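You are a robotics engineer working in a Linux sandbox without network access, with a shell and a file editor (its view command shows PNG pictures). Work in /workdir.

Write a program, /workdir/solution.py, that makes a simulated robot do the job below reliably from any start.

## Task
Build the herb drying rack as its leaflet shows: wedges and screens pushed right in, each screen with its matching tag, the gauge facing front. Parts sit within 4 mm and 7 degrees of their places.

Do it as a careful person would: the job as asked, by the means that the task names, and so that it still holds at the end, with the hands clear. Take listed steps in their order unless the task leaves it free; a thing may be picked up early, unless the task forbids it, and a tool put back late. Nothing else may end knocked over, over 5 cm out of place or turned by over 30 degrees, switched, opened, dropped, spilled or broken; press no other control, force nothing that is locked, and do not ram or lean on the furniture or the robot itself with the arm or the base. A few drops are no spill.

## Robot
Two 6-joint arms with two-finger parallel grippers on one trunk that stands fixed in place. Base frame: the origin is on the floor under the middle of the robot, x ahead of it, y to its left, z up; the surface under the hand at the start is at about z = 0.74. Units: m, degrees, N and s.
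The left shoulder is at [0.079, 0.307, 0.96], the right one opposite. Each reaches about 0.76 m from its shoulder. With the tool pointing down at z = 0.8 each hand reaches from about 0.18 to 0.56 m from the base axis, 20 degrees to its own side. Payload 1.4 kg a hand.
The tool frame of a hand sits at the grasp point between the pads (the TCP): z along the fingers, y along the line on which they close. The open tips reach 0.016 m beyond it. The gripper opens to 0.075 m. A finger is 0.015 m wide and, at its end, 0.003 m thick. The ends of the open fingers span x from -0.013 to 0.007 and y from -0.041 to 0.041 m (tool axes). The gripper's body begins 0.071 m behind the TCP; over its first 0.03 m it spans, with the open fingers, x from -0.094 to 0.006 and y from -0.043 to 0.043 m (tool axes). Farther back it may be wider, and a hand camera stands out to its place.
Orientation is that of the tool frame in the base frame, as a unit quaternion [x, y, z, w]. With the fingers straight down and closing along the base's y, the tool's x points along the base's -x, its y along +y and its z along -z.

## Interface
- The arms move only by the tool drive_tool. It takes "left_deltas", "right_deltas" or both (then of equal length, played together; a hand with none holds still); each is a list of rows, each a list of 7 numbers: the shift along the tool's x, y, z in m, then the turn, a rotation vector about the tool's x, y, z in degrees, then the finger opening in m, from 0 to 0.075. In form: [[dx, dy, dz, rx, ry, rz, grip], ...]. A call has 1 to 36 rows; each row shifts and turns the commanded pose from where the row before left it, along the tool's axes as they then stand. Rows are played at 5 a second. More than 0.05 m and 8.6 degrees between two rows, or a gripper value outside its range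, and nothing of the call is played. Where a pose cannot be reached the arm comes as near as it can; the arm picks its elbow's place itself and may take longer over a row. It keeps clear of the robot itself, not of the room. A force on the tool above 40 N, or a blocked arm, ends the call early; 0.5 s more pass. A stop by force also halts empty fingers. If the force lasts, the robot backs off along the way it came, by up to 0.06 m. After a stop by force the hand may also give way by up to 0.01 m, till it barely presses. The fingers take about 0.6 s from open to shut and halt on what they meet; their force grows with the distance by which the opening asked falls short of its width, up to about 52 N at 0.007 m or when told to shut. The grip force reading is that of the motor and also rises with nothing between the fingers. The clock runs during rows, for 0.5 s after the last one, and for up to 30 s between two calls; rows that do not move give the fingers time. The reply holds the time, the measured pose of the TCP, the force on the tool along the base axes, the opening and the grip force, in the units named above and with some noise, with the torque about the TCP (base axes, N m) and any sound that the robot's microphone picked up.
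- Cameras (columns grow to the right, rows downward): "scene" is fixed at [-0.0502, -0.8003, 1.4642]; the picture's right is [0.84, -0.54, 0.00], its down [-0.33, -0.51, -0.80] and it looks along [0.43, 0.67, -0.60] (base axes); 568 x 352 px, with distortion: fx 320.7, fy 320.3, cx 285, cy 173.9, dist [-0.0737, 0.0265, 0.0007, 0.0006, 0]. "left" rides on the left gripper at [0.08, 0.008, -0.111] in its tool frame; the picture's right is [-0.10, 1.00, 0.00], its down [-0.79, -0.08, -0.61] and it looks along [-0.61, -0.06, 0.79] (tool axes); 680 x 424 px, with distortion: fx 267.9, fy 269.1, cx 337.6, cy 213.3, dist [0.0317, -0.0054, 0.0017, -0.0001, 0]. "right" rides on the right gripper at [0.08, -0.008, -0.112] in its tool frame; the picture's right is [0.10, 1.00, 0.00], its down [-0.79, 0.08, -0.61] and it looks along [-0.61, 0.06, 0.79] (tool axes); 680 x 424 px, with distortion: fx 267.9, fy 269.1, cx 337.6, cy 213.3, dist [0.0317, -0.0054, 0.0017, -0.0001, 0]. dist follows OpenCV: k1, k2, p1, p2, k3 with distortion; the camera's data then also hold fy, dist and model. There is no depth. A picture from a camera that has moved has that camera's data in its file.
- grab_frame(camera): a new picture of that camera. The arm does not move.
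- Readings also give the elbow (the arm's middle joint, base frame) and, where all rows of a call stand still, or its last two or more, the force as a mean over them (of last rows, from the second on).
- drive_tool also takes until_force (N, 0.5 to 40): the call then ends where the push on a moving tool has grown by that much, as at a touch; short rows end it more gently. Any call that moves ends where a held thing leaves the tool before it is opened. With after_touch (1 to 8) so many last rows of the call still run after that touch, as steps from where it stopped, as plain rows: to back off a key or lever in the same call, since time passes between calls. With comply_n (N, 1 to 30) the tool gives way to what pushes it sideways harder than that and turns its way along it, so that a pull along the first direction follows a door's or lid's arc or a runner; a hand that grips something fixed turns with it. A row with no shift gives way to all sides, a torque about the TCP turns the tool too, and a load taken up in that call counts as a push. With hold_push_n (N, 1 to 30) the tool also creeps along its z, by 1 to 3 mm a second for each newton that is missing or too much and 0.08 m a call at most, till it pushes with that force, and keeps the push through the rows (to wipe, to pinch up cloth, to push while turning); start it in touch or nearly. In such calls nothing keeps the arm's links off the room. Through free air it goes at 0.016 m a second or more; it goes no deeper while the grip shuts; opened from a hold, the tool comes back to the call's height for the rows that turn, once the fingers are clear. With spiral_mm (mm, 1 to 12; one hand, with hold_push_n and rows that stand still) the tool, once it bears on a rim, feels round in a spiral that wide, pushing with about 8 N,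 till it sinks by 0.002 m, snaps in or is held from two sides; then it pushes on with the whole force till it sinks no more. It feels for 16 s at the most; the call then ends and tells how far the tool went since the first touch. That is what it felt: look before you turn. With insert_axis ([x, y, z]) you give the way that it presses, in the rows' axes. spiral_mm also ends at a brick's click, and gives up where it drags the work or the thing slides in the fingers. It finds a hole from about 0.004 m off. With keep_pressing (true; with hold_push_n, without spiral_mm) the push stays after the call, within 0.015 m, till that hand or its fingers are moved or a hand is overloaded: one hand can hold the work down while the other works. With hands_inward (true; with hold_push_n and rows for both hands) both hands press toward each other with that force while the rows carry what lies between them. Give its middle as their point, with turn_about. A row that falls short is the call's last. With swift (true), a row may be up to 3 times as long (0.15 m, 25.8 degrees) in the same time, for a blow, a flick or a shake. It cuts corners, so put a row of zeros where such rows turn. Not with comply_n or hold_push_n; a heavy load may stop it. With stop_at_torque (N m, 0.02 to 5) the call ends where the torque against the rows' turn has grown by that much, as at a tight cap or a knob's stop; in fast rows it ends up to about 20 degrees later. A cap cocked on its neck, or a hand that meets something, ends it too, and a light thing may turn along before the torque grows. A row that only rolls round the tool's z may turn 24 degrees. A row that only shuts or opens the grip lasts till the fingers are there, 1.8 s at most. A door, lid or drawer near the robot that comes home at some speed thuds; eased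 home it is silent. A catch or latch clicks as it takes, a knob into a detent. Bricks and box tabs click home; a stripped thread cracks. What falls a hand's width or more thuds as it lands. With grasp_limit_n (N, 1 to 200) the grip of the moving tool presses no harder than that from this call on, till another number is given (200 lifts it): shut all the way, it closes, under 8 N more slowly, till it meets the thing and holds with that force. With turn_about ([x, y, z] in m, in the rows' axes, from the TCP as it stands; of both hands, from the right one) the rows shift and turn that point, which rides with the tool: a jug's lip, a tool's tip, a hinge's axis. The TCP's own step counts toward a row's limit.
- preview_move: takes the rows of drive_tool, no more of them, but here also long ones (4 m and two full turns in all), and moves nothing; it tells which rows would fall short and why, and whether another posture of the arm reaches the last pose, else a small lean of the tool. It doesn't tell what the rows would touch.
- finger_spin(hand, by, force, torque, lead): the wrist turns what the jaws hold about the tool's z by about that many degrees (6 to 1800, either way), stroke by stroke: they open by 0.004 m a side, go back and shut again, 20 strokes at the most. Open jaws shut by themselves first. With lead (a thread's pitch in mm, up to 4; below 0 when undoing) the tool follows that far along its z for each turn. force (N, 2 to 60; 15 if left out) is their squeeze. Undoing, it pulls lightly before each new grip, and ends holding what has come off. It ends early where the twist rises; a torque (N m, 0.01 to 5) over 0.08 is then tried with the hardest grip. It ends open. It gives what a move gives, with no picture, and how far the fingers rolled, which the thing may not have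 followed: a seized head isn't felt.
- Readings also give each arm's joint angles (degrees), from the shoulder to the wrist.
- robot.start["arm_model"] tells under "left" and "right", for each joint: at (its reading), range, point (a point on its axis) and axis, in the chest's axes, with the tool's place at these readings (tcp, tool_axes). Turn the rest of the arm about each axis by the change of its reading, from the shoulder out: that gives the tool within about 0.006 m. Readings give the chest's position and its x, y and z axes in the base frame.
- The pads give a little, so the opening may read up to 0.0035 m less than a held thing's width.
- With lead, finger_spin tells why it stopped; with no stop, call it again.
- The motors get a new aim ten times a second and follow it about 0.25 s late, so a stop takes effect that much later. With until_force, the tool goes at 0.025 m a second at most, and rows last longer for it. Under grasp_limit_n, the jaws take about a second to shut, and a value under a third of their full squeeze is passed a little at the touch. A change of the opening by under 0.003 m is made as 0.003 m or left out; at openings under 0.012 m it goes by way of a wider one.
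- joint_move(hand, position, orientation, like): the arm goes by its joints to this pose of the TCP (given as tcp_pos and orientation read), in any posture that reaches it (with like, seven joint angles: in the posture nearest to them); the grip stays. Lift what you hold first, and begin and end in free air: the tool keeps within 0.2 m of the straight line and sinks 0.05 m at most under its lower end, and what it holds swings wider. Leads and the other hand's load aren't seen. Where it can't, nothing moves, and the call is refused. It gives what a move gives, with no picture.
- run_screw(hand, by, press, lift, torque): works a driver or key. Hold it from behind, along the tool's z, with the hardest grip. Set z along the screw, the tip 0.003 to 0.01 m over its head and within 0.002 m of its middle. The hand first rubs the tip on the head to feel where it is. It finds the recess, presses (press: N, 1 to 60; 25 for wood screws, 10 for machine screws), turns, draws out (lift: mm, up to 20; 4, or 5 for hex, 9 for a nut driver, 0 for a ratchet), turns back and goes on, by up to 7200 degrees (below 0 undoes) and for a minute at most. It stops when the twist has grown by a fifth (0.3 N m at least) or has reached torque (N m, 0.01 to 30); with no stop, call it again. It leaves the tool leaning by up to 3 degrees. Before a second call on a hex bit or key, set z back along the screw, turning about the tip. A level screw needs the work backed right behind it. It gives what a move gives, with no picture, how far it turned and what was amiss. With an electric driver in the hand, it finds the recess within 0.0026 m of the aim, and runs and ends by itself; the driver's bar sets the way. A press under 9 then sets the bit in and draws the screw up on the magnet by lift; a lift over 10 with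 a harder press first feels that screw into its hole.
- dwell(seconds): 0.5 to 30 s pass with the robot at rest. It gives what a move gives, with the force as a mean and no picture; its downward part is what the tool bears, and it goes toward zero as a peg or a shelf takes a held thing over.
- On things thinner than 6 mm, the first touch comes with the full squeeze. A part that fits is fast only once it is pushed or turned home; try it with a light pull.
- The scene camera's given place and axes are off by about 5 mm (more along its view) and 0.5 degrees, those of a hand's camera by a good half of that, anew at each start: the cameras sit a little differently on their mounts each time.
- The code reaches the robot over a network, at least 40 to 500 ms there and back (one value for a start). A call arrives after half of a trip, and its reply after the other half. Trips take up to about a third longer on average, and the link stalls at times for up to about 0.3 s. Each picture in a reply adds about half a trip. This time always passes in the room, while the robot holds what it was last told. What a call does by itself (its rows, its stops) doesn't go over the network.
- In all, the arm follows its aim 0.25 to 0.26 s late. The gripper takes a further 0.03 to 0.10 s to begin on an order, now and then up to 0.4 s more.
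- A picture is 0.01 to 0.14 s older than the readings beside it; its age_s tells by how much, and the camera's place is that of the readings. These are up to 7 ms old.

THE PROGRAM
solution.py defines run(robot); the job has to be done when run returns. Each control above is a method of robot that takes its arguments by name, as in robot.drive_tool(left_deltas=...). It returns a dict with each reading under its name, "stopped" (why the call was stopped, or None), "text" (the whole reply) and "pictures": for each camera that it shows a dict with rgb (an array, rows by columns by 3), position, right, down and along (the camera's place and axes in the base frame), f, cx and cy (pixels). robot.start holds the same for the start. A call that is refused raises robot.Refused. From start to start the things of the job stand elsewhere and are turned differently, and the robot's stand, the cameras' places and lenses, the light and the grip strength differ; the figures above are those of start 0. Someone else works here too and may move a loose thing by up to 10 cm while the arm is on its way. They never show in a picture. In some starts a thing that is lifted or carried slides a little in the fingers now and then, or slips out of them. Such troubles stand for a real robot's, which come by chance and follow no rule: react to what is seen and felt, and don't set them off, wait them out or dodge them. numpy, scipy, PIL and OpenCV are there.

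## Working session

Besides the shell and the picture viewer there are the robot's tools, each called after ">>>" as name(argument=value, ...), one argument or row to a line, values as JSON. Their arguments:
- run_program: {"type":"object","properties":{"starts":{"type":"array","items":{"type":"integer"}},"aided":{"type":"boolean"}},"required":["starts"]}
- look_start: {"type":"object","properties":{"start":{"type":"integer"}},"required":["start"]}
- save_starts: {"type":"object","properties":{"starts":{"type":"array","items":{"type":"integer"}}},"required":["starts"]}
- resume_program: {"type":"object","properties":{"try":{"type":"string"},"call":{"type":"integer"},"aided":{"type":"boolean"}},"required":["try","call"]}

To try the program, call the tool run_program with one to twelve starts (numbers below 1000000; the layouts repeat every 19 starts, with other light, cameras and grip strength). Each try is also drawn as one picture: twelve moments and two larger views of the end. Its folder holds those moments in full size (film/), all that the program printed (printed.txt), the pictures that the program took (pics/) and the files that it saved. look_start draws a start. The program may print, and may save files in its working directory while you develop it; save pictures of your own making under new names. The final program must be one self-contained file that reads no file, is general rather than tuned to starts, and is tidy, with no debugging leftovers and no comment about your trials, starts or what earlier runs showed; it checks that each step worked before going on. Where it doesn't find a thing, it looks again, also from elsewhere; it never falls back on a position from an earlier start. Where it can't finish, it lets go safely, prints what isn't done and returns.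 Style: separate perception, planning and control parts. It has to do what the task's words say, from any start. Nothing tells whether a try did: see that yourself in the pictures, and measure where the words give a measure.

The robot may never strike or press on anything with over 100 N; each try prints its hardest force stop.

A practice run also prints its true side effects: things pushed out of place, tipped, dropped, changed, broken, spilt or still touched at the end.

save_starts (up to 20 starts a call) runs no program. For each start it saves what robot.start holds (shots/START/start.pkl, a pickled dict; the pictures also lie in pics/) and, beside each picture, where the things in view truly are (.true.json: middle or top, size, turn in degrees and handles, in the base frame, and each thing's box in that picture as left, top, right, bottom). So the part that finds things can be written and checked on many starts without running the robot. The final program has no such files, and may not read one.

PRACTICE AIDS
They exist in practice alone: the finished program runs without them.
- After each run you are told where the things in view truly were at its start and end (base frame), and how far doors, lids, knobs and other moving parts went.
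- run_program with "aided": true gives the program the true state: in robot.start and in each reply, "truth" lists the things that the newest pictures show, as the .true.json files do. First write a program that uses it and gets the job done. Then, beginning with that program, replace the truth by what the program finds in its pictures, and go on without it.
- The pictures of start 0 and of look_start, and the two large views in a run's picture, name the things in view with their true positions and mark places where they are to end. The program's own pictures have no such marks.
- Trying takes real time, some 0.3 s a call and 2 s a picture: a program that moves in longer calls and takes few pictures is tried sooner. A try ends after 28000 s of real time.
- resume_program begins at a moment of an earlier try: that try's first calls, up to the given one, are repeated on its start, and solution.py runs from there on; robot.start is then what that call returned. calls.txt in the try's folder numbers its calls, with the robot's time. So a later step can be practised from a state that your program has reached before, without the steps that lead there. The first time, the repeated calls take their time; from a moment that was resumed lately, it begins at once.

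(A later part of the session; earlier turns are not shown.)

```bash
cd /workdir && cat src/00_head.py src/10_geometry.py src/20_shapes.py
```

```text
"""Builds the herb drying rack with a two-armed robot.

The file has these parts, each using only those before it:

  Geometry     poses, boxes and lines of sight
  Parts        the shapes of the kit, how each part can be held, and where it belongs
  Arms         kinematics, bulk and the ways in which a light arm differs from its readings
  Perception   one estimate of the arms' errors and all poses, fitted to edges in the pictures
  Planning     clearances, paths, camera views, grips and regrips
  Control      moving the arms and fingers, and pushing
  Task         the steps of the leaflet, each checked before the next

All poses are kept in the frame of the work board: its origin is the middle of the board's top,
x points away from the robot, y to the robot's left and z up.
"""

import itertools
from dataclasses import dataclass, field
from functools import cached_property

import cv2
import numpy as np
from scipy.sparse.csgraph import dijkstra
from scipy.spatial import ConvexHull
from scipy.spatial.transform import Rotation


# ==================================================================================================
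# Geometry.  Poses are 4 x 4 matrices, lengths are in metres, angles in radians.  A twist is a small
# shift followed by a rotation vector.  Most functions also take stacks of their arguments.
# ==================================================================================================

MM = 1e-3
DEG = np.pi / 180
X, Y, Z = np.eye(3)


def unit(v):
    return v / np.maximum(np.linalg.norm(v, axis=-1, keepdims=True), 1e-12)


def length(v):
    return np.linalg.norm(v, axis=-1)


def make_pose(position=(0.0, 0.0, 0.0), rotation=np.eye(3)):
    position, rotation = np.asarray(position, float), np.asarray(rotation, float)
    pose = np.zeros(np.broadcast_shapes(position.shape[:-1], rotation.shape[:-2]) + (4, 4))
    pose[..., :3, :3], pose[..., :3, 3], pose[..., 3, 3] = rotation, position, 1.0
    return pose


def shift_mm(x=0.0, y=0.0, z=0.0):
    return make_pose(np.array([x, y, z], float) * MM)


def rotation_of(vector):
    vector = np.array(vector, float)
    return Rotation.from_rotvec(vector.reshape(-1, 3)).as_matrix().reshape(vector.shape[:-1] + (3, 3))


def turn(axis, angle):
    """The pose that turns by an angle about X, Y or Z."""
    i = int(np.argmax(axis))
    j, k = (i + 1) % 3, (i + 2) % 3
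    pose = np.zeros(np.shape(angle) + (4, 4))
    pose[..., i, i] = pose[..., 3, 3] = 1.0
    pose[..., j, j] = pose[..., k, k] = np.cos(angle)
    pose[..., k, j] = np.sin(angle)
    pose[..., j, k] = -pose[..., k, j]
    return pose


def invert(pose):
    back = np.swapaxes(pose[..., :3, :3], -1, -2)
    return make_pose(-(back @ pose[..., :3, 3:])[..., 0], back)


def transform(pose, points):
    """Carries points (n x 3) by a pose, or by each pose of a stack."""
    return points @ np.swapaxes(pose[..., :3, :3], -1, -2) + pose[..., None, :3, 3]


def place_of(pose, point):
    return pose[..., :3, :3] @ point + pose[..., :3, 3]


def shifted(pose, offset):
    return make_pose(offset) @ pose


def twist_pose(twist):
    twist = np.asarray(twist, float)
    return make_pose(twist[..., :3], rotation_of(twist[..., 3:]))


def pose_twist(pose):
    vector = Rotation.from_matrix(pose[..., :3, :3].reshape(-1, 3, 3)).as_rotvec()
    return np.concatenate([pose[..., :3, 3], vector.reshape(pose.shape[:-2] + (3,))], -1)


def adjoint(pose):
    """Turns a twist in a pose's own axes into one in the axes that the pose is given in."""
    matrix = np.zeros((6, 6))
    matrix[:3, :3] = matrix[3:, 3:] = pose[:3, :3]
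    matrix[:3, 3:] = np.cross(pose[:3, 3], pose[:3, :3].T).T
    return matrix


def gap_between(first, second):
    """The distance and the angle between two poses."""
    twist = pose_twist(invert(first) @ second)
    return length(twist[..., :3]), length(twist[..., 3:])


def blend(first, second, fractions):
    """Poses on the straight, evenly turning way from one pose to another."""
    return first @ twist_pose(np.asarray(fractions)[:, None] * pose_twist(invert(first) @ second))


def aligning(source, target):
    """The smallest rotation that takes one unit vector to another."""
    axis = np.cross(source, target)
    if length(axis) < 1e-9:
        axis = np.cross(source, X if abs(source[0]) < 0.9 else Y) * 1e-9
    return rotation_of(unit(axis) * np.arctan2(length(axis), source @ target))


def box_corners(boxes):
    return boxes[..., np.array(list(itertools.product((0, 3), repeat=3))) + np.arange(3)].reshape(-1, 3)


def box_distance(points, boxes):
    """Signed distance from each point to each box; a box is its lowest and its highest corner."""
    beyond = np.abs(points[..., None, :] - (boxes[:, :3] + boxes[:, 3:]) / 2) - (boxes[:, 3:] - boxes[:, :3]) / 2
    outside = np.maximum(beyond, 0)
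    deepest = np.maximum(np.maximum(beyond[..., 0], beyond[..., 1]), beyond[..., 2])
    return np.sqrt(np.einsum("...i,...i->...", outside, outside)) + np.minimum(deepest, 0)


def boxes_hide(eye, points, boxes):
    """Whether any box lies on the line of sight from the eye to each point."""
    sight = points - eye
    inverse = 1 / np.where(np.abs(sight) < 1e-12, 1e-12, sight)
    enter, leave = np.zeros((len(points), len(boxes))), np.ones((len(points), len(boxes)))
    for axis in range(3):
        low = np.outer(inverse[:, axis], boxes[:, axis] - eye[axis])
        high = np.outer(inverse[:, axis], boxes[:, axis + 3] - eye[axis])
        enter, leave = np.maximum(enter, np.minimum(low, high)), np.minimum(leave, np.maximum(low, high))
    return (enter < leave).any(1)


def hull_hides(eye, points, planes):
    """The same for a convex solid, given by the equations of its faces."""
    rate = (points - eye) @ planes[:, :3].T
    crossing = -(planes[:, :3] @ eye + planes[:, 3]) / np.where(np.abs(rate) < 1e-12, 1e-12, rate)
    enter = np.where(rate < 0, crossing, 0).max(1, initial=0)
    leave = np.where(rate >= 0, crossing, 1).min(1, initial=1)
    return enter < leave


def spheres_hide(eye, points, centres, radii):
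    sight = points - eye
    reach = length(sight)[:, None]
    along = np.clip(sight @ (centres - eye).T / reach, 0, reach)
    return (length(centres - eye) ** 2 - 2 * along * (sight @ (centres - eye).T) / reach + along ** 2
            < radii ** 2).any(1)


# ==================================================================================================
# Parts.  Shapes are unions of boxes, written in millimetres.
# ==================================================================================================

def block(x, y, z, paint=None):
    """A box.  Each of x, y and z is a span, or a width about zero."""
    spans = [sorted(s) if np.ndim(s) else (-s / 2, s / 2) for s in (x, y, z)]
    return np.array(spans, float).T.ravel() * MM, paint


def about(middle, width):
    return middle - width / 2, middle + width / 2


def hollowed(solid, *holes):
    """The boxes that remain of a box when holes are cut from it."""
    pieces = [solid[0]]
    for hole, _ in holes:
        kept = []
        for piece in pieces:
            if (piece[:3] >= hole[3:]).any() or (piece[3:] <= hole[:3]).any():
                kept.append(piece)
                continue
            piece = piece.copy()
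            for axis in (2, 1, 0):
                for near, far, sign in ((axis, axis + 3, 1), (axis + 3, axis, -1)):
                    if sign * piece[near] < sign * hole[near]:
                        kept.append(piece.copy())
                        kept[-1][far] = piece[near] = hole[near]
        pieces = kept
    return [(piece, solid[1]) for piece in pieces]


def sphere_directions(count):
    height = 1 - (2 * np.arange(count) + 1) / count
    angle = np.arange(count) * np.pi * (3 - np.sqrt(5))
    return np.column_stack([np.sqrt(1 - height ** 2) * np.cos(angle), np.sqrt(1 - height ** 2) * np.sin(angle), height])


VIEW_DIRECTIONS = sphere_directions(200)


@dataclass
class Samples:
    """Points on a shape: on its edges (way = tangent, label = line) or its faces (label = paint)."""
    points: np.ndarray
    outward: np.ndarray
    ways: np.ndarray
    labels: np.ndarray

    def __len__(self):
        return len(self.points)

    def __getitem__(self, chosen):
        return Samples(self.points[chosen], self.outward[chosen], self.ways[chosen], self.labels[chosen])

    @staticmethod
    def joined(groups):
        return Samples(*(np.concatenate([getattr(g, name) for g in groups])
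                         for name in ("points", "outward", "ways", "labels")))

    def moved(self, pose):
        rotation = pose[:3, :3].T
        return Samples(transform(pose, self.points), self.outward @ rotation, self.ways @ rotation, self.labels)

    def thinned(self, count):
        return self[np.random.default_rng(0).permutation(len(self))[:count]]

    def lifted(self):
        """The points, moved just clear of the surface for tests of visibility."""
        return self.points + 0.4 * MM * self.outward


def line_samples(start, end, outward, label, spacing):
    count = max(1, int(round(length(end - start) / spacing)))
    points = start + np.outer((np.arange(count) + 0.5) / count, end - start)
    return Samples(points, np.tile(outward, (count, 1)), np.tile(unit(end - start), (count, 1)), np.full(count, label))


class Shape:
    """A union of boxes.  Round things have boxes for their bulk, but edges and faces of their own."""

    def __init__(self, blocks, spacing=2.5, bulk=(), round_edges=(), round_faces=()):
        self.drawn = np.array([box for box, _ in blocks])
        self.paints = [paint for _, paint in blocks]
        self.boxes = np.array([box for box, _ in [*blocks, *bulk]])
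        self.bounds = np.concatenate([self.boxes[:, :3].min(0), self.boxes[:, 3:].max(0)])[None]
        self.centre = (self.bounds[0, :3] + self.bounds[0, 3:]) / 2
        self.radius = length(self.bounds[0, 3:] - self.centre)
        self.spacing = spacing * MM
        self.round_edges, self.round_faces = round_edges, round_faces

    @cached_property
    def corners(self):
        points = np.vstack([box_corners(self.boxes), *(edges.points for edges in self.round_edges)])
        return points[ConvexHull(points).vertices]

    @cached_property
    def mass_centre(self):
        volumes = np.prod(self.boxes[:, 3:] - self.boxes[:, :3], axis=1)
        return volumes @ (self.boxes[:, :3] + self.boxes[:, 3:]) / 2 / volumes.sum()

    @cached_property
    def rests(self):
        """The ways in which the shape can lie: its pose on the plane z = 0 with its weight over the
        origin, and the angle by which it can lean before it tips."""
        result = []
        for plane in np.unique(ConvexHull(self.corners).equations.round(4), axis=0):
            pose = make_pose(rotation=aligning(unit(plane[:3]), -Z)) @ make_pose(-self.mass_centre)
            points = transform(pose, self.corners)
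            height = -points[:, 2].min()
            footing = ConvexHull(points[points[:, 2] < 0.1 * MM - height, :2], qhull_options="QJ")
            steadiness = np.arctan2(-footing.equations[:, 2].max(), height)
            if steadiness > 4 * DEG and all(gap_between(pose, other)[1] > 3 * DEG for other, _ in result):
                result.append((shifted(pose, height * Z), steadiness))
        return result

    def _paint_at(self, points):
        """A number for the paint of the box round each point; 0 in free air."""
        inside = box_distance(points, self.drawn) < 0
        numbers = np.array([self.paints.index(paint) + 1 for paint in self.paints])
        return np.where(inside.any(1), numbers[inside.argmax(1)], 0)

    @cached_property
    def edges(self):
        """Samples of the creases, outlines and paint borders."""
        lines, seen = {}, set()
        groups = []
        for box, axis, first, second in itertools.product(self.drawn, range(3), (0, 3), (0, 3)):
            u, v = (axis + 1) % 3, (axis + 2) % 3
            start = box[:3].copy()
            start[u], start[v] = box[u + first], box[v + second]
            end = start.copy()
            end[axis] = box[axis + 3]
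            label = lines.setdefault((axis, round(start[u], 5), round(start[v], 5)), len(lines))
            line = line_samples(start, end, np.zeros(3), label, self.spacing)
            quadrants = np.array([a * np.eye(3)[u] + b * np.eye(3)[v] for a in (1, -1) for b in (1, -1)])
            paints = np.array([self._paint_at(line.points + 0.1 * MM * q) for q in quadrants]).T
            filled = (paints > 0).sum(1)
            border = (filled == 2) & (paints.max(1) != np.where(paints > 0, paints, 99).min(1))
            line.outward = np.sign((paints == 0) @ quadrants)
            keys = [(label, int(place // self.spacing)) for place in line.points[:, axis]]
            keep = ((filled % 2 == 1) | border) & np.array([key not in seen for key in keys])
            seen.update(itertools.compress(keys, keep))
            groups.append(line[keep])
        return Samples.joined([*groups, *self.round_edges])

    @cached_property
    def faces(self):
        """Samples of the free faces."""
        groups = []
        for (box, paint), axis, side in itertools.product(zip(self.drawn, self.paints), range(3), (0, 3)):
            counts = np.maximum(1, np.round((box[3:] - box[:3]) / (1.5 * self.spacing))).astype(int)
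            ticks = [box[a] + (np.arange(n) + 0.5) / n * (box[a + 3] - box[a]) for a, n in enumerate(counts)]
            ticks[axis] = [box[axis + side]]
            points = np.array(list(itertools.product(*ticks)))
            normals = np.tile(np.eye(3)[axis] * (1 if side else -1), (len(points), 1))
            face = Samples(points, normals, normals, np.full(len(points), paint or "", dtype="U16"))
            groups.append(face[box_distance(face.lifted(), self.boxes).min(1) > 0])
        return Samples.joined([*groups, *self.round_faces])

    @cached_property
    def probes(self):
        """Points that stand for the shape when it is carried past others."""
        return np.vstack([self.corners[::1 + len(self.corners) // 50], self.edges.thinned(140).points])

    @cached_property
    def sketch(self):
        """A few edge and face samples, each with a table of the directions that it is seen from."""
        result = []
        for samples in (self.edges.thinned(300), self.faces[self.faces.labels != ""].thinned(160)):
            seen = [~boxes_hide(self.centre + 2 * direction, samples.lifted(), self.boxes)
                    for direction in VIEW_DIRECTIONS]
            result.append((samples, np.array(seen)))
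        return result


BOARD_THICKNESS = 12
BASE_TOP = 26                   # heights over the board
BAR_UNDERSIDE = BASE_TOP + 178
BAR_TOP = BAR_UNDERSIDE + 16
FIRST_RUNNER = BASE_TOP + 22
RUNNER_PITCH = 38
FRAME_OFFSET = 72
BASE_PLACE = shift_mm(75, 0, 0)
HERBS = ("nettle", "calendula", "lavender", "chamomile")       # from the bottom up


def board_shape():
    return Shape([block(330, 860, (-BOARD_THICKNESS, 0), "teal"),
                  block(about(90, 90), about(365, 90), (0, 22), "pine"),
                  block(about(-115, 20), about(365, 104), (0, 16), "pine"),
                  block(about(-45, 20), about(365, 104), (0, 16), "pine"),
                  block(about(80, 28), about(-395, 28), (0, 18), "pine")], spacing=5)


def base_shape():
    slots = [block(74, about(side * FRAME_OFFSET, 10.8), (6, 30)) for side in (1, -1)]
    return Shape(hollowed(block(120, 190, (0, BASE_TOP), "walnut"), *slots), spacing=3)


def frame_shape():
    """A side frame: the origin is under its foot, the runners point along y."""
    blocks = [block(100, 17.4, (0, 12), "pine"), block(100, 7.6, (164, 178), "pine"),
              block(70, 8, (-18, 0), "pine")]
    blocks += hollowed(block(30, 8, (178, 213), "pine"), block(7.6, 20, (193.5, 204.2)))
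    blocks += [block((side * 34, side * 50), 7.6, (12, 164), "pine") for side in (1, -1)]
    for level in 16 + RUNNER_PITCH * np.arange(4):
        blocks += [block(92, (3.8, 13), (level, level + 6), "pine"), block(68, 7.6, (level, level + 15), "pine")]
    return Shape(blocks, spacing=3)


def bar_shape():
    slots = [block(32, about(side * FRAME_OFFSET, 10), 40) for side in (1, -1)]
    return Shape(hollowed(block(48, 196, (0, 16), "cherry"), *slots, block(11.8, 11.8, 40)))


def wedge_shape():
    """A wedge: the pin points along x."""
    return Shape([block((-18.5, -5.5), 14, (0, 24), "red"), block((-5.5, 16), 6, (0.3, 7.8), "red")],
                 spacing=1.5, bulk=[block((16, 18.5), 4, (1, 5))])


def screen_shape(herb):
    """A screen: the handle points along -x."""
    tray = hollowed(block((-34, 67.2), 132, (0, 12), "pine"), block((-35, 61.2), 120, 40))
    socket = hollowed(block((-57, -40), about(44, 26), (0, 16), "brass"), block(about(-48.8, 7), about(44, 15), (3, 20)))
    front = [block((-40, -34), 151.6, (0, 16), herb), block((-68, -40), 14.6, (0.5, 15.5), herb)]
    bed = Shape([block((-34, 61.2), 120, (0, 9), herb + " bed")]).faces
    return Shape(front + tray + socket, bulk=[block((-34, 61.2), 120, (0, 9))], round_faces=[bed[bed.outward[:, 2] > 0]])


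def tag_shape(herb):
    """A tag: its face looks along -x."""
    return Shape([block(4, 36, (12, 28), herb), block(3.9, 12, (0, 12), herb)], spacing=1.5)


def gauge_shape():
    """The gauge: its dial looks along -x."""
    middle, radius, depth = 40, 22, 14
    angles = np.arange(0, 360, 5) * DEG
    spokes = np.column_stack([0 * angles, np.cos(angles), np.sin(angles)])
    tangents = np.cross(X, spokes)
    arcs = np.arange(len(angles)) // 9
    edges, faces = [], []
    for side in (-1, 1):
        hub = np.array([side * depth / 2, 0, middle]) * MM
        edges.append(Samples(hub + radius * MM * spokes, spokes + side * X, tangents, 1000 + 20 * side + arcs))
        discs = np.vstack([hub + r * MM * spokes[::step] for r, step in ((5, 9), (10, 4), (15, 3))])
        normals = np.tile(side * X, (len(discs), 1))
        faces.append(Samples(discs, normals, normals, np.full(len(discs), "dial" if side < 0 else "brass")))
    faces.append(Samples((middle * Z + radius * spokes) * MM, spokes, spokes, np.full(len(spokes), "brass")))
    bulk = [block(depth, 2 * radius * np.cos(a), about(middle, 2 * radius * np.sin(a)))
            for a in np.array([15, 30, 45, 60, 75]) * DEG]
    return Shape([block(10, 10, (0, 13), "brass"), block(14, 16, (13, 19), "brass")],
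                 spacing=1.5, bulk=bulk, round_edges=edges, round_faces=faces)
```

```bash
cd /workdir && cat src/25_parts.py src/30_arm.py src/40_estimate.py
```

```text
@dataclass
class Grips:
    """Ways to hold a part: the tool's poses in the part's axes, the widths held, and how poor each is."""
    poses: np.ndarray
    widths: np.ndarray
    costs: np.ndarray

    def __len__(self):
        return len(self.poses)

    def __getitem__(self, chosen):
        return Grips(self.poses[chosen], self.widths[chosen], self.costs[chosen])


@dataclass
class Pinch:
    """A pair of faces to hold: their normal and distance, and spots between them, as x, y, z and cost."""
    normal: np.ndarray
    width: float
    spots: list


@dataclass
class Kind:
    """What is common to parts of one sort.  A part goes in along `way`, in its own axes, by `stroke`;
    `tips` are its points that have to find the way in, and `push` is the force that drives it home."""
    name: str
    shape: Shape
    pinches: list
    way: np.ndarray
    stroke: float
    tips: list
    push: float
    symmetries: tuple = (np.eye(4),)
    level: bool = False


def frame_kind():
    spots = [(side * x, 0, z, cost) for side in (1, -1)
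             for x, z, cost in ((42, 168, 0.1), (25, 171, 0.05), (42, 152, 0.1), (42, 114, 0.1))]
    pinches = [Pinch(Y, 8, spots + [(0, 0, 171, 0), (0, 0, 186, 0.1)]), Pinch(X, 30, [(0, 0, 196, 0.5)])]
    pinches += [Pinch(X, 16, [(side * 42, 0, z, 0.4) for side in (1, -1) for z in (80, 118)])]
    return Kind("side frame", frame_shape(), pinches, -Z, 24 * MM, [(-35, 0, -18), (35, 0, -18)], 20)


def bar_kind():
    pinches = [Pinch(X, 48, [(0, y, 8, abs(y) / 300) for y in (-45, -22, 0, 22, 45)]),
               Pinch(Z, 16, [(x, y, 8, 0.2 + abs(y) / 300) for x in (-15, 15) for y in (-40, 0, 40)])]
    flips = tuple(shift_mm(z=8) @ turn(axis, np.pi) @ shift_mm(z=-8) for axis in (X, Y, Z))
    return Kind("top bar", bar_shape(), pinches, -Z, 41 * MM, [(0, -FRAME_OFFSET, 0), (0, FRAME_OFFSET, 0)], 20,
                symmetries=(np.eye(4), *flips))


def wedge_kind():
    pinches = [Pinch(X, 13, [(-12, 0, 18, 0), (-12, 0, 15, 0)]), Pinch(Y, 14, [(-12, 0, 16, 0), (-12, 0, 10, 0)]),
               Pinch(Z, 24, [(-12, 0, 12, 0.1)])]
    return Kind("wedge", wedge_shape(), pinches, X, 29 * MM, [(17, 0, 4), (-5, 0, 4)], 20)


def screen_kind(herb):
    pinches = [Pinch(Y, 14.6, [(x, 0, z, cost) for x, cost in ((-51, 0), (-56, 0.03), (-61, 0.12)) for z in (8, 10)])]
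    return Kind(herb + " screen", screen_shape(herb), pinches, X, 108 * MM, [(67, -66, 0), (67, 66, 0)], 15, level=True)


def tag_kind(herb):
    pinches = [Pinch(Y, 36, [(0, 0, 20, 0), (0, 0, 23, 0.05)]),
               Pinch(X, 4, [(0, y, 21, abs(y) / 200) for y in (-11, 0, 11)])]
    return Kind(herb + " tag", tag_shape(herb), pinches, -Z, 17 * MM, [(0, -6, 0), (0, 6, 0)], 12)


def gauge_kind():
    pinches = [Pinch(Y, 44, [(0, 0, 40, 0)]), Pinch(X, 14, [(0, 0, 40, 0), (0, 0, 52, 0.05), (0, 12, 44, 0.1), (0, -12, 44, 0.1)])]
    return Kind("gauge", gauge_shape(), pinches, -Z, 19 * MM, [(0, -5, 0), (0, 5, 0)], 15)


# ==================================================================================================
# Arms.  Joint angles are counted from the pose with the upper arm upright and the hand ahead, and
# poses are given from the point where the first joint's axis meets the height of the shoulder.
# ==================================================================================================

SIDES = ("left", "right")
ARM_ROOTS = {"left": shift_mm(60, 300, 960), "right": shift_mm(60, -300, 960)}
LINKS = np.array([[0, 0, 0], [20, 0, 0], [0, 0, 264], [245, 0, 60], [74, 0, 0], [0, 0, 0]]) * MM
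JOINT_AXES = np.array([Z, Y, Y, Y, Z, X])
JOINT_LIMITS = np.array([[-148, 148], [-88, 118], [-88, 85], [-88, 88], [-88, 88], [-118, 118]]) * DEG
WRIST_TO_TOOL = shift_mm(166.3, 0, -44.1) @ turn(Y, np.pi / 2)
FULL_OPENING = 75 * MM


def link_poses(joints):
    """The poses of the six links and of the tool."""
    pose, poses = np.eye(4), []
    for i in range(6):
        pose = pose @ make_pose(LINKS[i]) @ turn(JOINT_AXES[i], joints[..., i])
        poses.append(pose)
    return np.stack([*poses, pose @ WRIST_TO_TOOL], -3)


def tool_pose(joints):
    return link_poses(joints)[..., 6, :, :]


def solve_joints(tool):
    """The joint angles for a tool pose; the elbow is straight where the pose is out of reach."""
    wrist = tool @ invert(WRIST_TO_TOOL)
    place = wrist[..., :3, 3]
    heading = np.arctan2(place[..., 1], place[..., 0])
    m = turn(Z, -heading) @ wrist
    swing = np.arcsin(np.clip(m[..., 1, 0], -1, 1))
    dip = np.arctan2(-m[..., 2, 0], m[..., 0, 0])
    roll = np.arctan2(-m[..., 1, 2], m[..., 1, 1])
    out = length(place[..., :2]) - LINKS[1, 0] - LINKS[4, 0] * np.cos(dip)
    up = place[..., 2] + LINKS[4, 0] * np.sin(dip)
    upper, fore = length(LINKS[2]), length(LINKS[3])
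    bend = np.arccos(np.clip((out ** 2 + up ** 2 - upper ** 2 - fore ** 2) / (2 * upper * fore), -1, 1))
    shoulder = np.arctan2(out, up) - np.arctan2(fore * np.sin(bend), upper + fore * np.cos(bend))
    elbow = bend - np.arctan2(LINKS[3, 0], LINKS[3, 2])
    return np.stack([heading, shoulder, elbow, dip - shoulder - elbow, swing, roll], -1)


def joint_room(joints):
    """How far the joints are from their stops and the elbow from being stretched."""
    stops = np.minimum(joints - JOINT_LIMITS[:, 0], JOINT_LIMITS[:, 1] - joints).min(-1)
    return np.minimum(stops, (joints[..., 2] + np.arctan2(LINKS[3, 0], LINKS[3, 2])) / 2 - 4 * DEG)


def joint_twists(poses):
    """The twist of the tool, about the arm's root, for a turn of each joint."""
    axes = (poses[..., :6, :3, :3] @ JOINT_AXES[:, :, None])[..., 0]
    return np.concatenate([np.cross(poses[..., :6, :3, 3], axes), axes], -1)


LINK_MASSES = np.array([0, 1.0, 0.9, 0.45, 0.4, 0.6])
LINK_MIDDLES = np.array([[0, 0, 0], [0, 0, 132], [122, 0, 30], [37, 0, 20], [0, 0, 0], [76, 0, -4]]) * MM


def gravity_torques(poses):
    middles = (poses[..., :6, :3, :3] @ LINK_MIDDLES[:, :, None])[..., 0] + poses[..., :6, :3, 3]
    twists = joint_twists(poses)
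    rises = twists[..., :, None, 2] + np.cross(twists[..., :, None, 3:], middles[..., None, :, :])[..., 2]
    return -9.81 * (np.triu(rises) @ LINK_MASSES)


# A joint's true angle differs from its reading by an offset, by sag under the torque that it bears,
# by backlash and by a remainder that changes from posture to posture.  These are the terms' usual
# sizes and spreads, six to a row.
JOINT_ERROR_USUAL = np.array([[0, 0, 0, 0, 0, 0], [0, 0.05, 0.01, 0.36, 0.6, 0.3],
                              [-0.09, 0, 0, 0.12, 0.1, 0], [0, 0, 0, 0, 0, 0]]).ravel() * DEG
JOINT_ERROR_SPREAD = np.array([[0.5, 0.6, 0.6, 1.8, 1.8, 1.8], [0, 0.04, 0.04, 0.15, 0.25, 0.3],
                               [0.04, 0, 0, 0.06, 0.06, 0.05], [0.05, 0.04, 0.04, 0.08, 0.08, 0.1]]).ravel() * DEG
ROOT_ERROR_USUAL = twist_pose([0, 0, -1.3 * MM, 0, -1.05 * DEG, 0])
ROOT_ERROR_SPREAD = np.array([4 * MM, 4 * MM, 2.5 * MM, 0.2 * DEG, 0.4 * DEG, 0.1 * DEG])
CAMERA_ERROR_SPREAD = np.array([2.5 * MM] * 3 + [0.7 * DEG] * 3)


def joint_error_factors(joints, heading_drift):
    """What the four rows of error terms are multiplied by; heading_drift is joint 1's last way."""
    torques = gravity_torques(link_poses(joints))
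    slack = np.tanh(torques / 0.03)
    slack[..., 0] = heading_drift
    return np.stack([np.ones_like(torques), torques, slack, np.ones_like(torques)], -2)


# A finger's sections from the tip back, in the tool's axes: z, the back edge's x, and the thickness.
FINGER_SECTIONS = np.array([[16, -4, 2.5], [0, -19, 4.5], [-10, -28, 6.5], [-20, -38, 10], [-32, -50, 15.5],
                            [-41, -63, 19.5], [-48, -80, 22], [-52, -96, 23], [-70, -96, 28]]) * MM
FINGER_FRONT = 7 * MM
HAND_BODY = block((-96, 8), 84, (-90, -61))[0]


def finger_corners(sections):
    """Corners of the finger on the side of +y, with the hand shut."""
    return np.array([(x, y, z) for z, back, thickness in sections
                     for x in (FINGER_FRONT, back) for y in (0, thickness)])


def finger_points():
    points = []
    for z in np.array([16, 12, 8, 4, 0, -5, -10, -16, -22, -29, -36, -43, -48, -52, -61, -70]) * MM:
        back, thickness = (np.interp(-z, -FINGER_SECTIONS[:, 0], FINGER_SECTIONS[:, i]) for i in (1, 2))
        count = min(2 + int((FINGER_FRONT - back) / (6 * MM)), 7)
        points += [(x, y, z) for x in np.linspace(FINGER_FRONT, back, count) for y in (0, thickness)]
        points += [(x, thickness / 2, z) for x in (FINGER_FRONT, back) if thickness > 8 * MM]
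    return np.array(points)


FINGER_POINTS = finger_points()
FINGER_HULLS = [finger_corners(FINGER_SECTIONS[:4]), finger_corners(FINGER_SECTIONS[3:6]),
                finger_corners(FINGER_SECTIONS[5:])]


def sphere_row(start, end, count, radius):
    return np.column_stack([np.linspace(start, end, count), np.full(count, radius)]) * MM


# Spheres that cover the rest of the arm, as x, y, z and radius, by the index of their link.
ARM_SPHERES = {
    0: sphere_row((0, 0, -75), (15, 0, 0), 3, 55),
    1: sphere_row((0, 0, 50), (0, 0, 264), 6, 45),
    2: sphere_row((10, 0, 50), (245, 0, 60), 8, 38),
    3: np.vstack([sphere_row((25, 0, 0), (50, 0, 5), 2, 36), sphere_row((74, 0, 47), (74, 0, 70), 2, 36)]),
    6: np.vstack([*(sphere_row((-86, y, -78), (-3, y, -78), 6, 13) for y in (-32, -11, 11, 32)),
                  sphere_row((-44, 0, -105), (-44, 0, -175), 5, 31), sphere_row((-83, -9, -97), (-83, 9, -97), 2, 16),
                  sphere_row((-10, 0, -121), (70, 0, -121), 9, 9), sphere_row((88, -9, -121), (88, 9, -121), 2, 17)]),
}
HAND_BODY_SPHERE = ARM_SPHERES[6][0, 3]
SPHERE_RADII = np.concatenate([spheres[:, 3] for spheres in ARM_SPHERES.values()])
SPHERE_LINKS = np.concatenate([np.full(len(spheres), link) for link, spheres in ARM_SPHERES.items()])


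def sphere_centres(poses):
    return np.concatenate([transform(poses[..., link, :, :], spheres[:, :3])
                           for link, spheres in ARM_SPHERES.items()], -2)


def both_fingers(points, opening):
    """Points of one finger, placed on both fingers at an opening."""
    one = points + opening / 2 * Y
    return np.vstack([one, one * (1, -1, 1)])


def aimed_tool(position, yaw=0.0, pitch=0.0, roll=0.0):
    """A tool pose.  With no turn the fingers point down, and pitch raises them toward +x."""
    return make_pose(position) @ turn(Z, yaw) @ turn(Y, np.pi - np.asarray(pitch)) @ turn(Z, roll)


# ==================================================================================================
# Perception: the estimate of where everything is
# ==================================================================================================

def spread(shift, angle):
    """Standard deviations of a twist, from millimetres and degrees: one number or three of each."""
    return np.concatenate([np.broadcast_to(shift, 3) * MM, np.broadcast_to(angle, 3) * DEG])


class Frame:
    """A pose that is estimated relative to a parent frame, or to the board if it has none."""
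    slot = slice(0, 0)

    def __init__(self, parent, value):
        self.parent, self.value = parent, value

    @property
    def local(self):
        return self.value

    @property
    def pose(self):
        return self.local if self.parent is None else self.parent.pose @ self.local

    def stepped(self, value, step):
        return value @ twist_pose(step)

    def own_jacobian(self):
        return adjoint(self.pose)

    def jacobian(self, size):
        """The twist of this frame about the board's origin for a change in each unknown."""
        matrix = np.zeros((6, size)) if self.parent is None else self.parent.jacobian(size)
        if self.slot.stop:
            matrix[:, self.slot] = self.own_jacobian()
        return matrix


class Body(Frame):
    """A frame with a shape.  It takes part in seeing and planning only while it is known."""

    def __init__(self, name, shape, parent=None, value=np.eye(4), known=True):
        super().__init__(parent, value)
        self.name, self.shape, self.known = name, shape, known

    @property
    def centre(self):
        return place_of(self.pose, self.shape.centre)


class Arm(Frame):
    """An arm.  As a frame it is the true pose of the tool, and its value is the joints' errors."""

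    def __init__(self, side, robot_frame):
        super().__init__(Frame(robot_frame, ARM_ROOTS[side] @ ROOT_ERROR_USUAL), JOINT_ERROR_USUAL)
        self.side = side
        self.camera = Frame(self, np.eye(4))
        self.joints = np.zeros(6)
        self.heading_drift = 0.0
        self.opening = FULL_OPENING

    def errors(self, joints):
        return (joint_error_factors(joints, self.heading_drift) * self.value.reshape(4, 6)).sum(-2)

    @property
    def true_joints(self):
        return self.joints + self.errors(self.joints)

    @property
    def local(self):
        return tool_pose(self.true_joints)

    def stepped(self, value, step):
        return value + step

    def own_jacobian(self):
        twists = joint_twists(link_poses(self.true_joints)).T
        factors = joint_error_factors(self.joints, self.heading_drift)
        return adjoint(self.parent.pose) @ np.tile(twists, 4) * factors.ravel()

    def links_at(self, joints):
        """The links' true poses when the joints read these angles."""
        return self.parent.pose @ link_poses(joints + self.errors(joints))

    def joints_for(self, tool):
        """The joint readings at which the tool truly has a pose."""
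        true = solve_joints(invert(self.parent.pose) @ tool)
        return true - self.errors(true - self.errors(true))


class Estimate:
    """The frames and the joint covariance of their errors: an iterated Kalman filter."""

    def __init__(self):
        self.frames, self.covariance = [], np.zeros((0, 0))

    @property
    def size(self):
        return len(self.covariance)

    def add(self, frame, spreads):
        frame.slot = slice(self.size, self.size + len(spreads))
        self.covariance = np.pad(self.covariance, (0, len(spreads)))
        self.covariance[frame.slot, frame.slot] = np.diag(spreads ** 2)
        self.frames.append(frame)
        return frame

    def loosen(self, frame, spreads, axes):
        """Adds uncertainty to a frame, with spreads given in the axes of some pose."""
        mapping = adjoint(invert(frame.pose) @ axes) * spreads
        self.covariance[frame.slot, frame.slot] += mapping @ mapping.T

    def reset(self, frame, parent, value, spreads, axes=None):
        """Gives a frame a new parent and pose, unrelated to its old one."""
        frame.parent, frame.value = parent, value
        self.covariance[frame.slot] = self.covariance[:, frame.slot] = 0
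        self.loosen(frame, spreads, frame.pose if axes is None else axes)

    def arm_moved(self, arm, joints):
        """Takes new joint readings; the posture-bound part of the arm's error fades with the move."""
        change = joints - arm.joints
        kept = np.exp(-length(change) / (25 * DEG))
        fading = slice(arm.slot.stop - 6, arm.slot.stop)
        self.covariance[fading] *= kept
        self.covariance[:, fading] *= kept
        self.covariance[fading, fading] += np.diag((1 - kept ** 2) * JOINT_ERROR_SPREAD[-6:] ** 2)
        arm.value = arm.value * np.repeat([1, 1, 1, kept], 6)
        arm.heading_drift = float(np.clip(arm.heading_drift + change[0] / (0.15 * DEG), -1, 1))
        arm.joints = joints

    def relative_jacobian(self, frame, other, axes=np.eye(4)):
        return adjoint(invert(axes)) @ (frame.jacobian(self.size) - other.jacobian(self.size))

    def relative_covariance(self, frame, other, axes):
        jacobian = self.relative_jacobian(frame, other, axes)
        return jacobian @ self.covariance @ jacobian.T

    def values(self):
        return [frame.value for frame in self.frames]

    def apply(self, values, correction):
        for frame, value in zip(self.frames, values):
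            frame.value = frame.stepped(value, correction[frame.slot])

    def narrowed(self, information):
        """The covariance after measurements with this information matrix."""
        result = np.linalg.solve(np.eye(self.size) + self.covariance @ information, self.covariance)
        return (result + result.T) / 2
```

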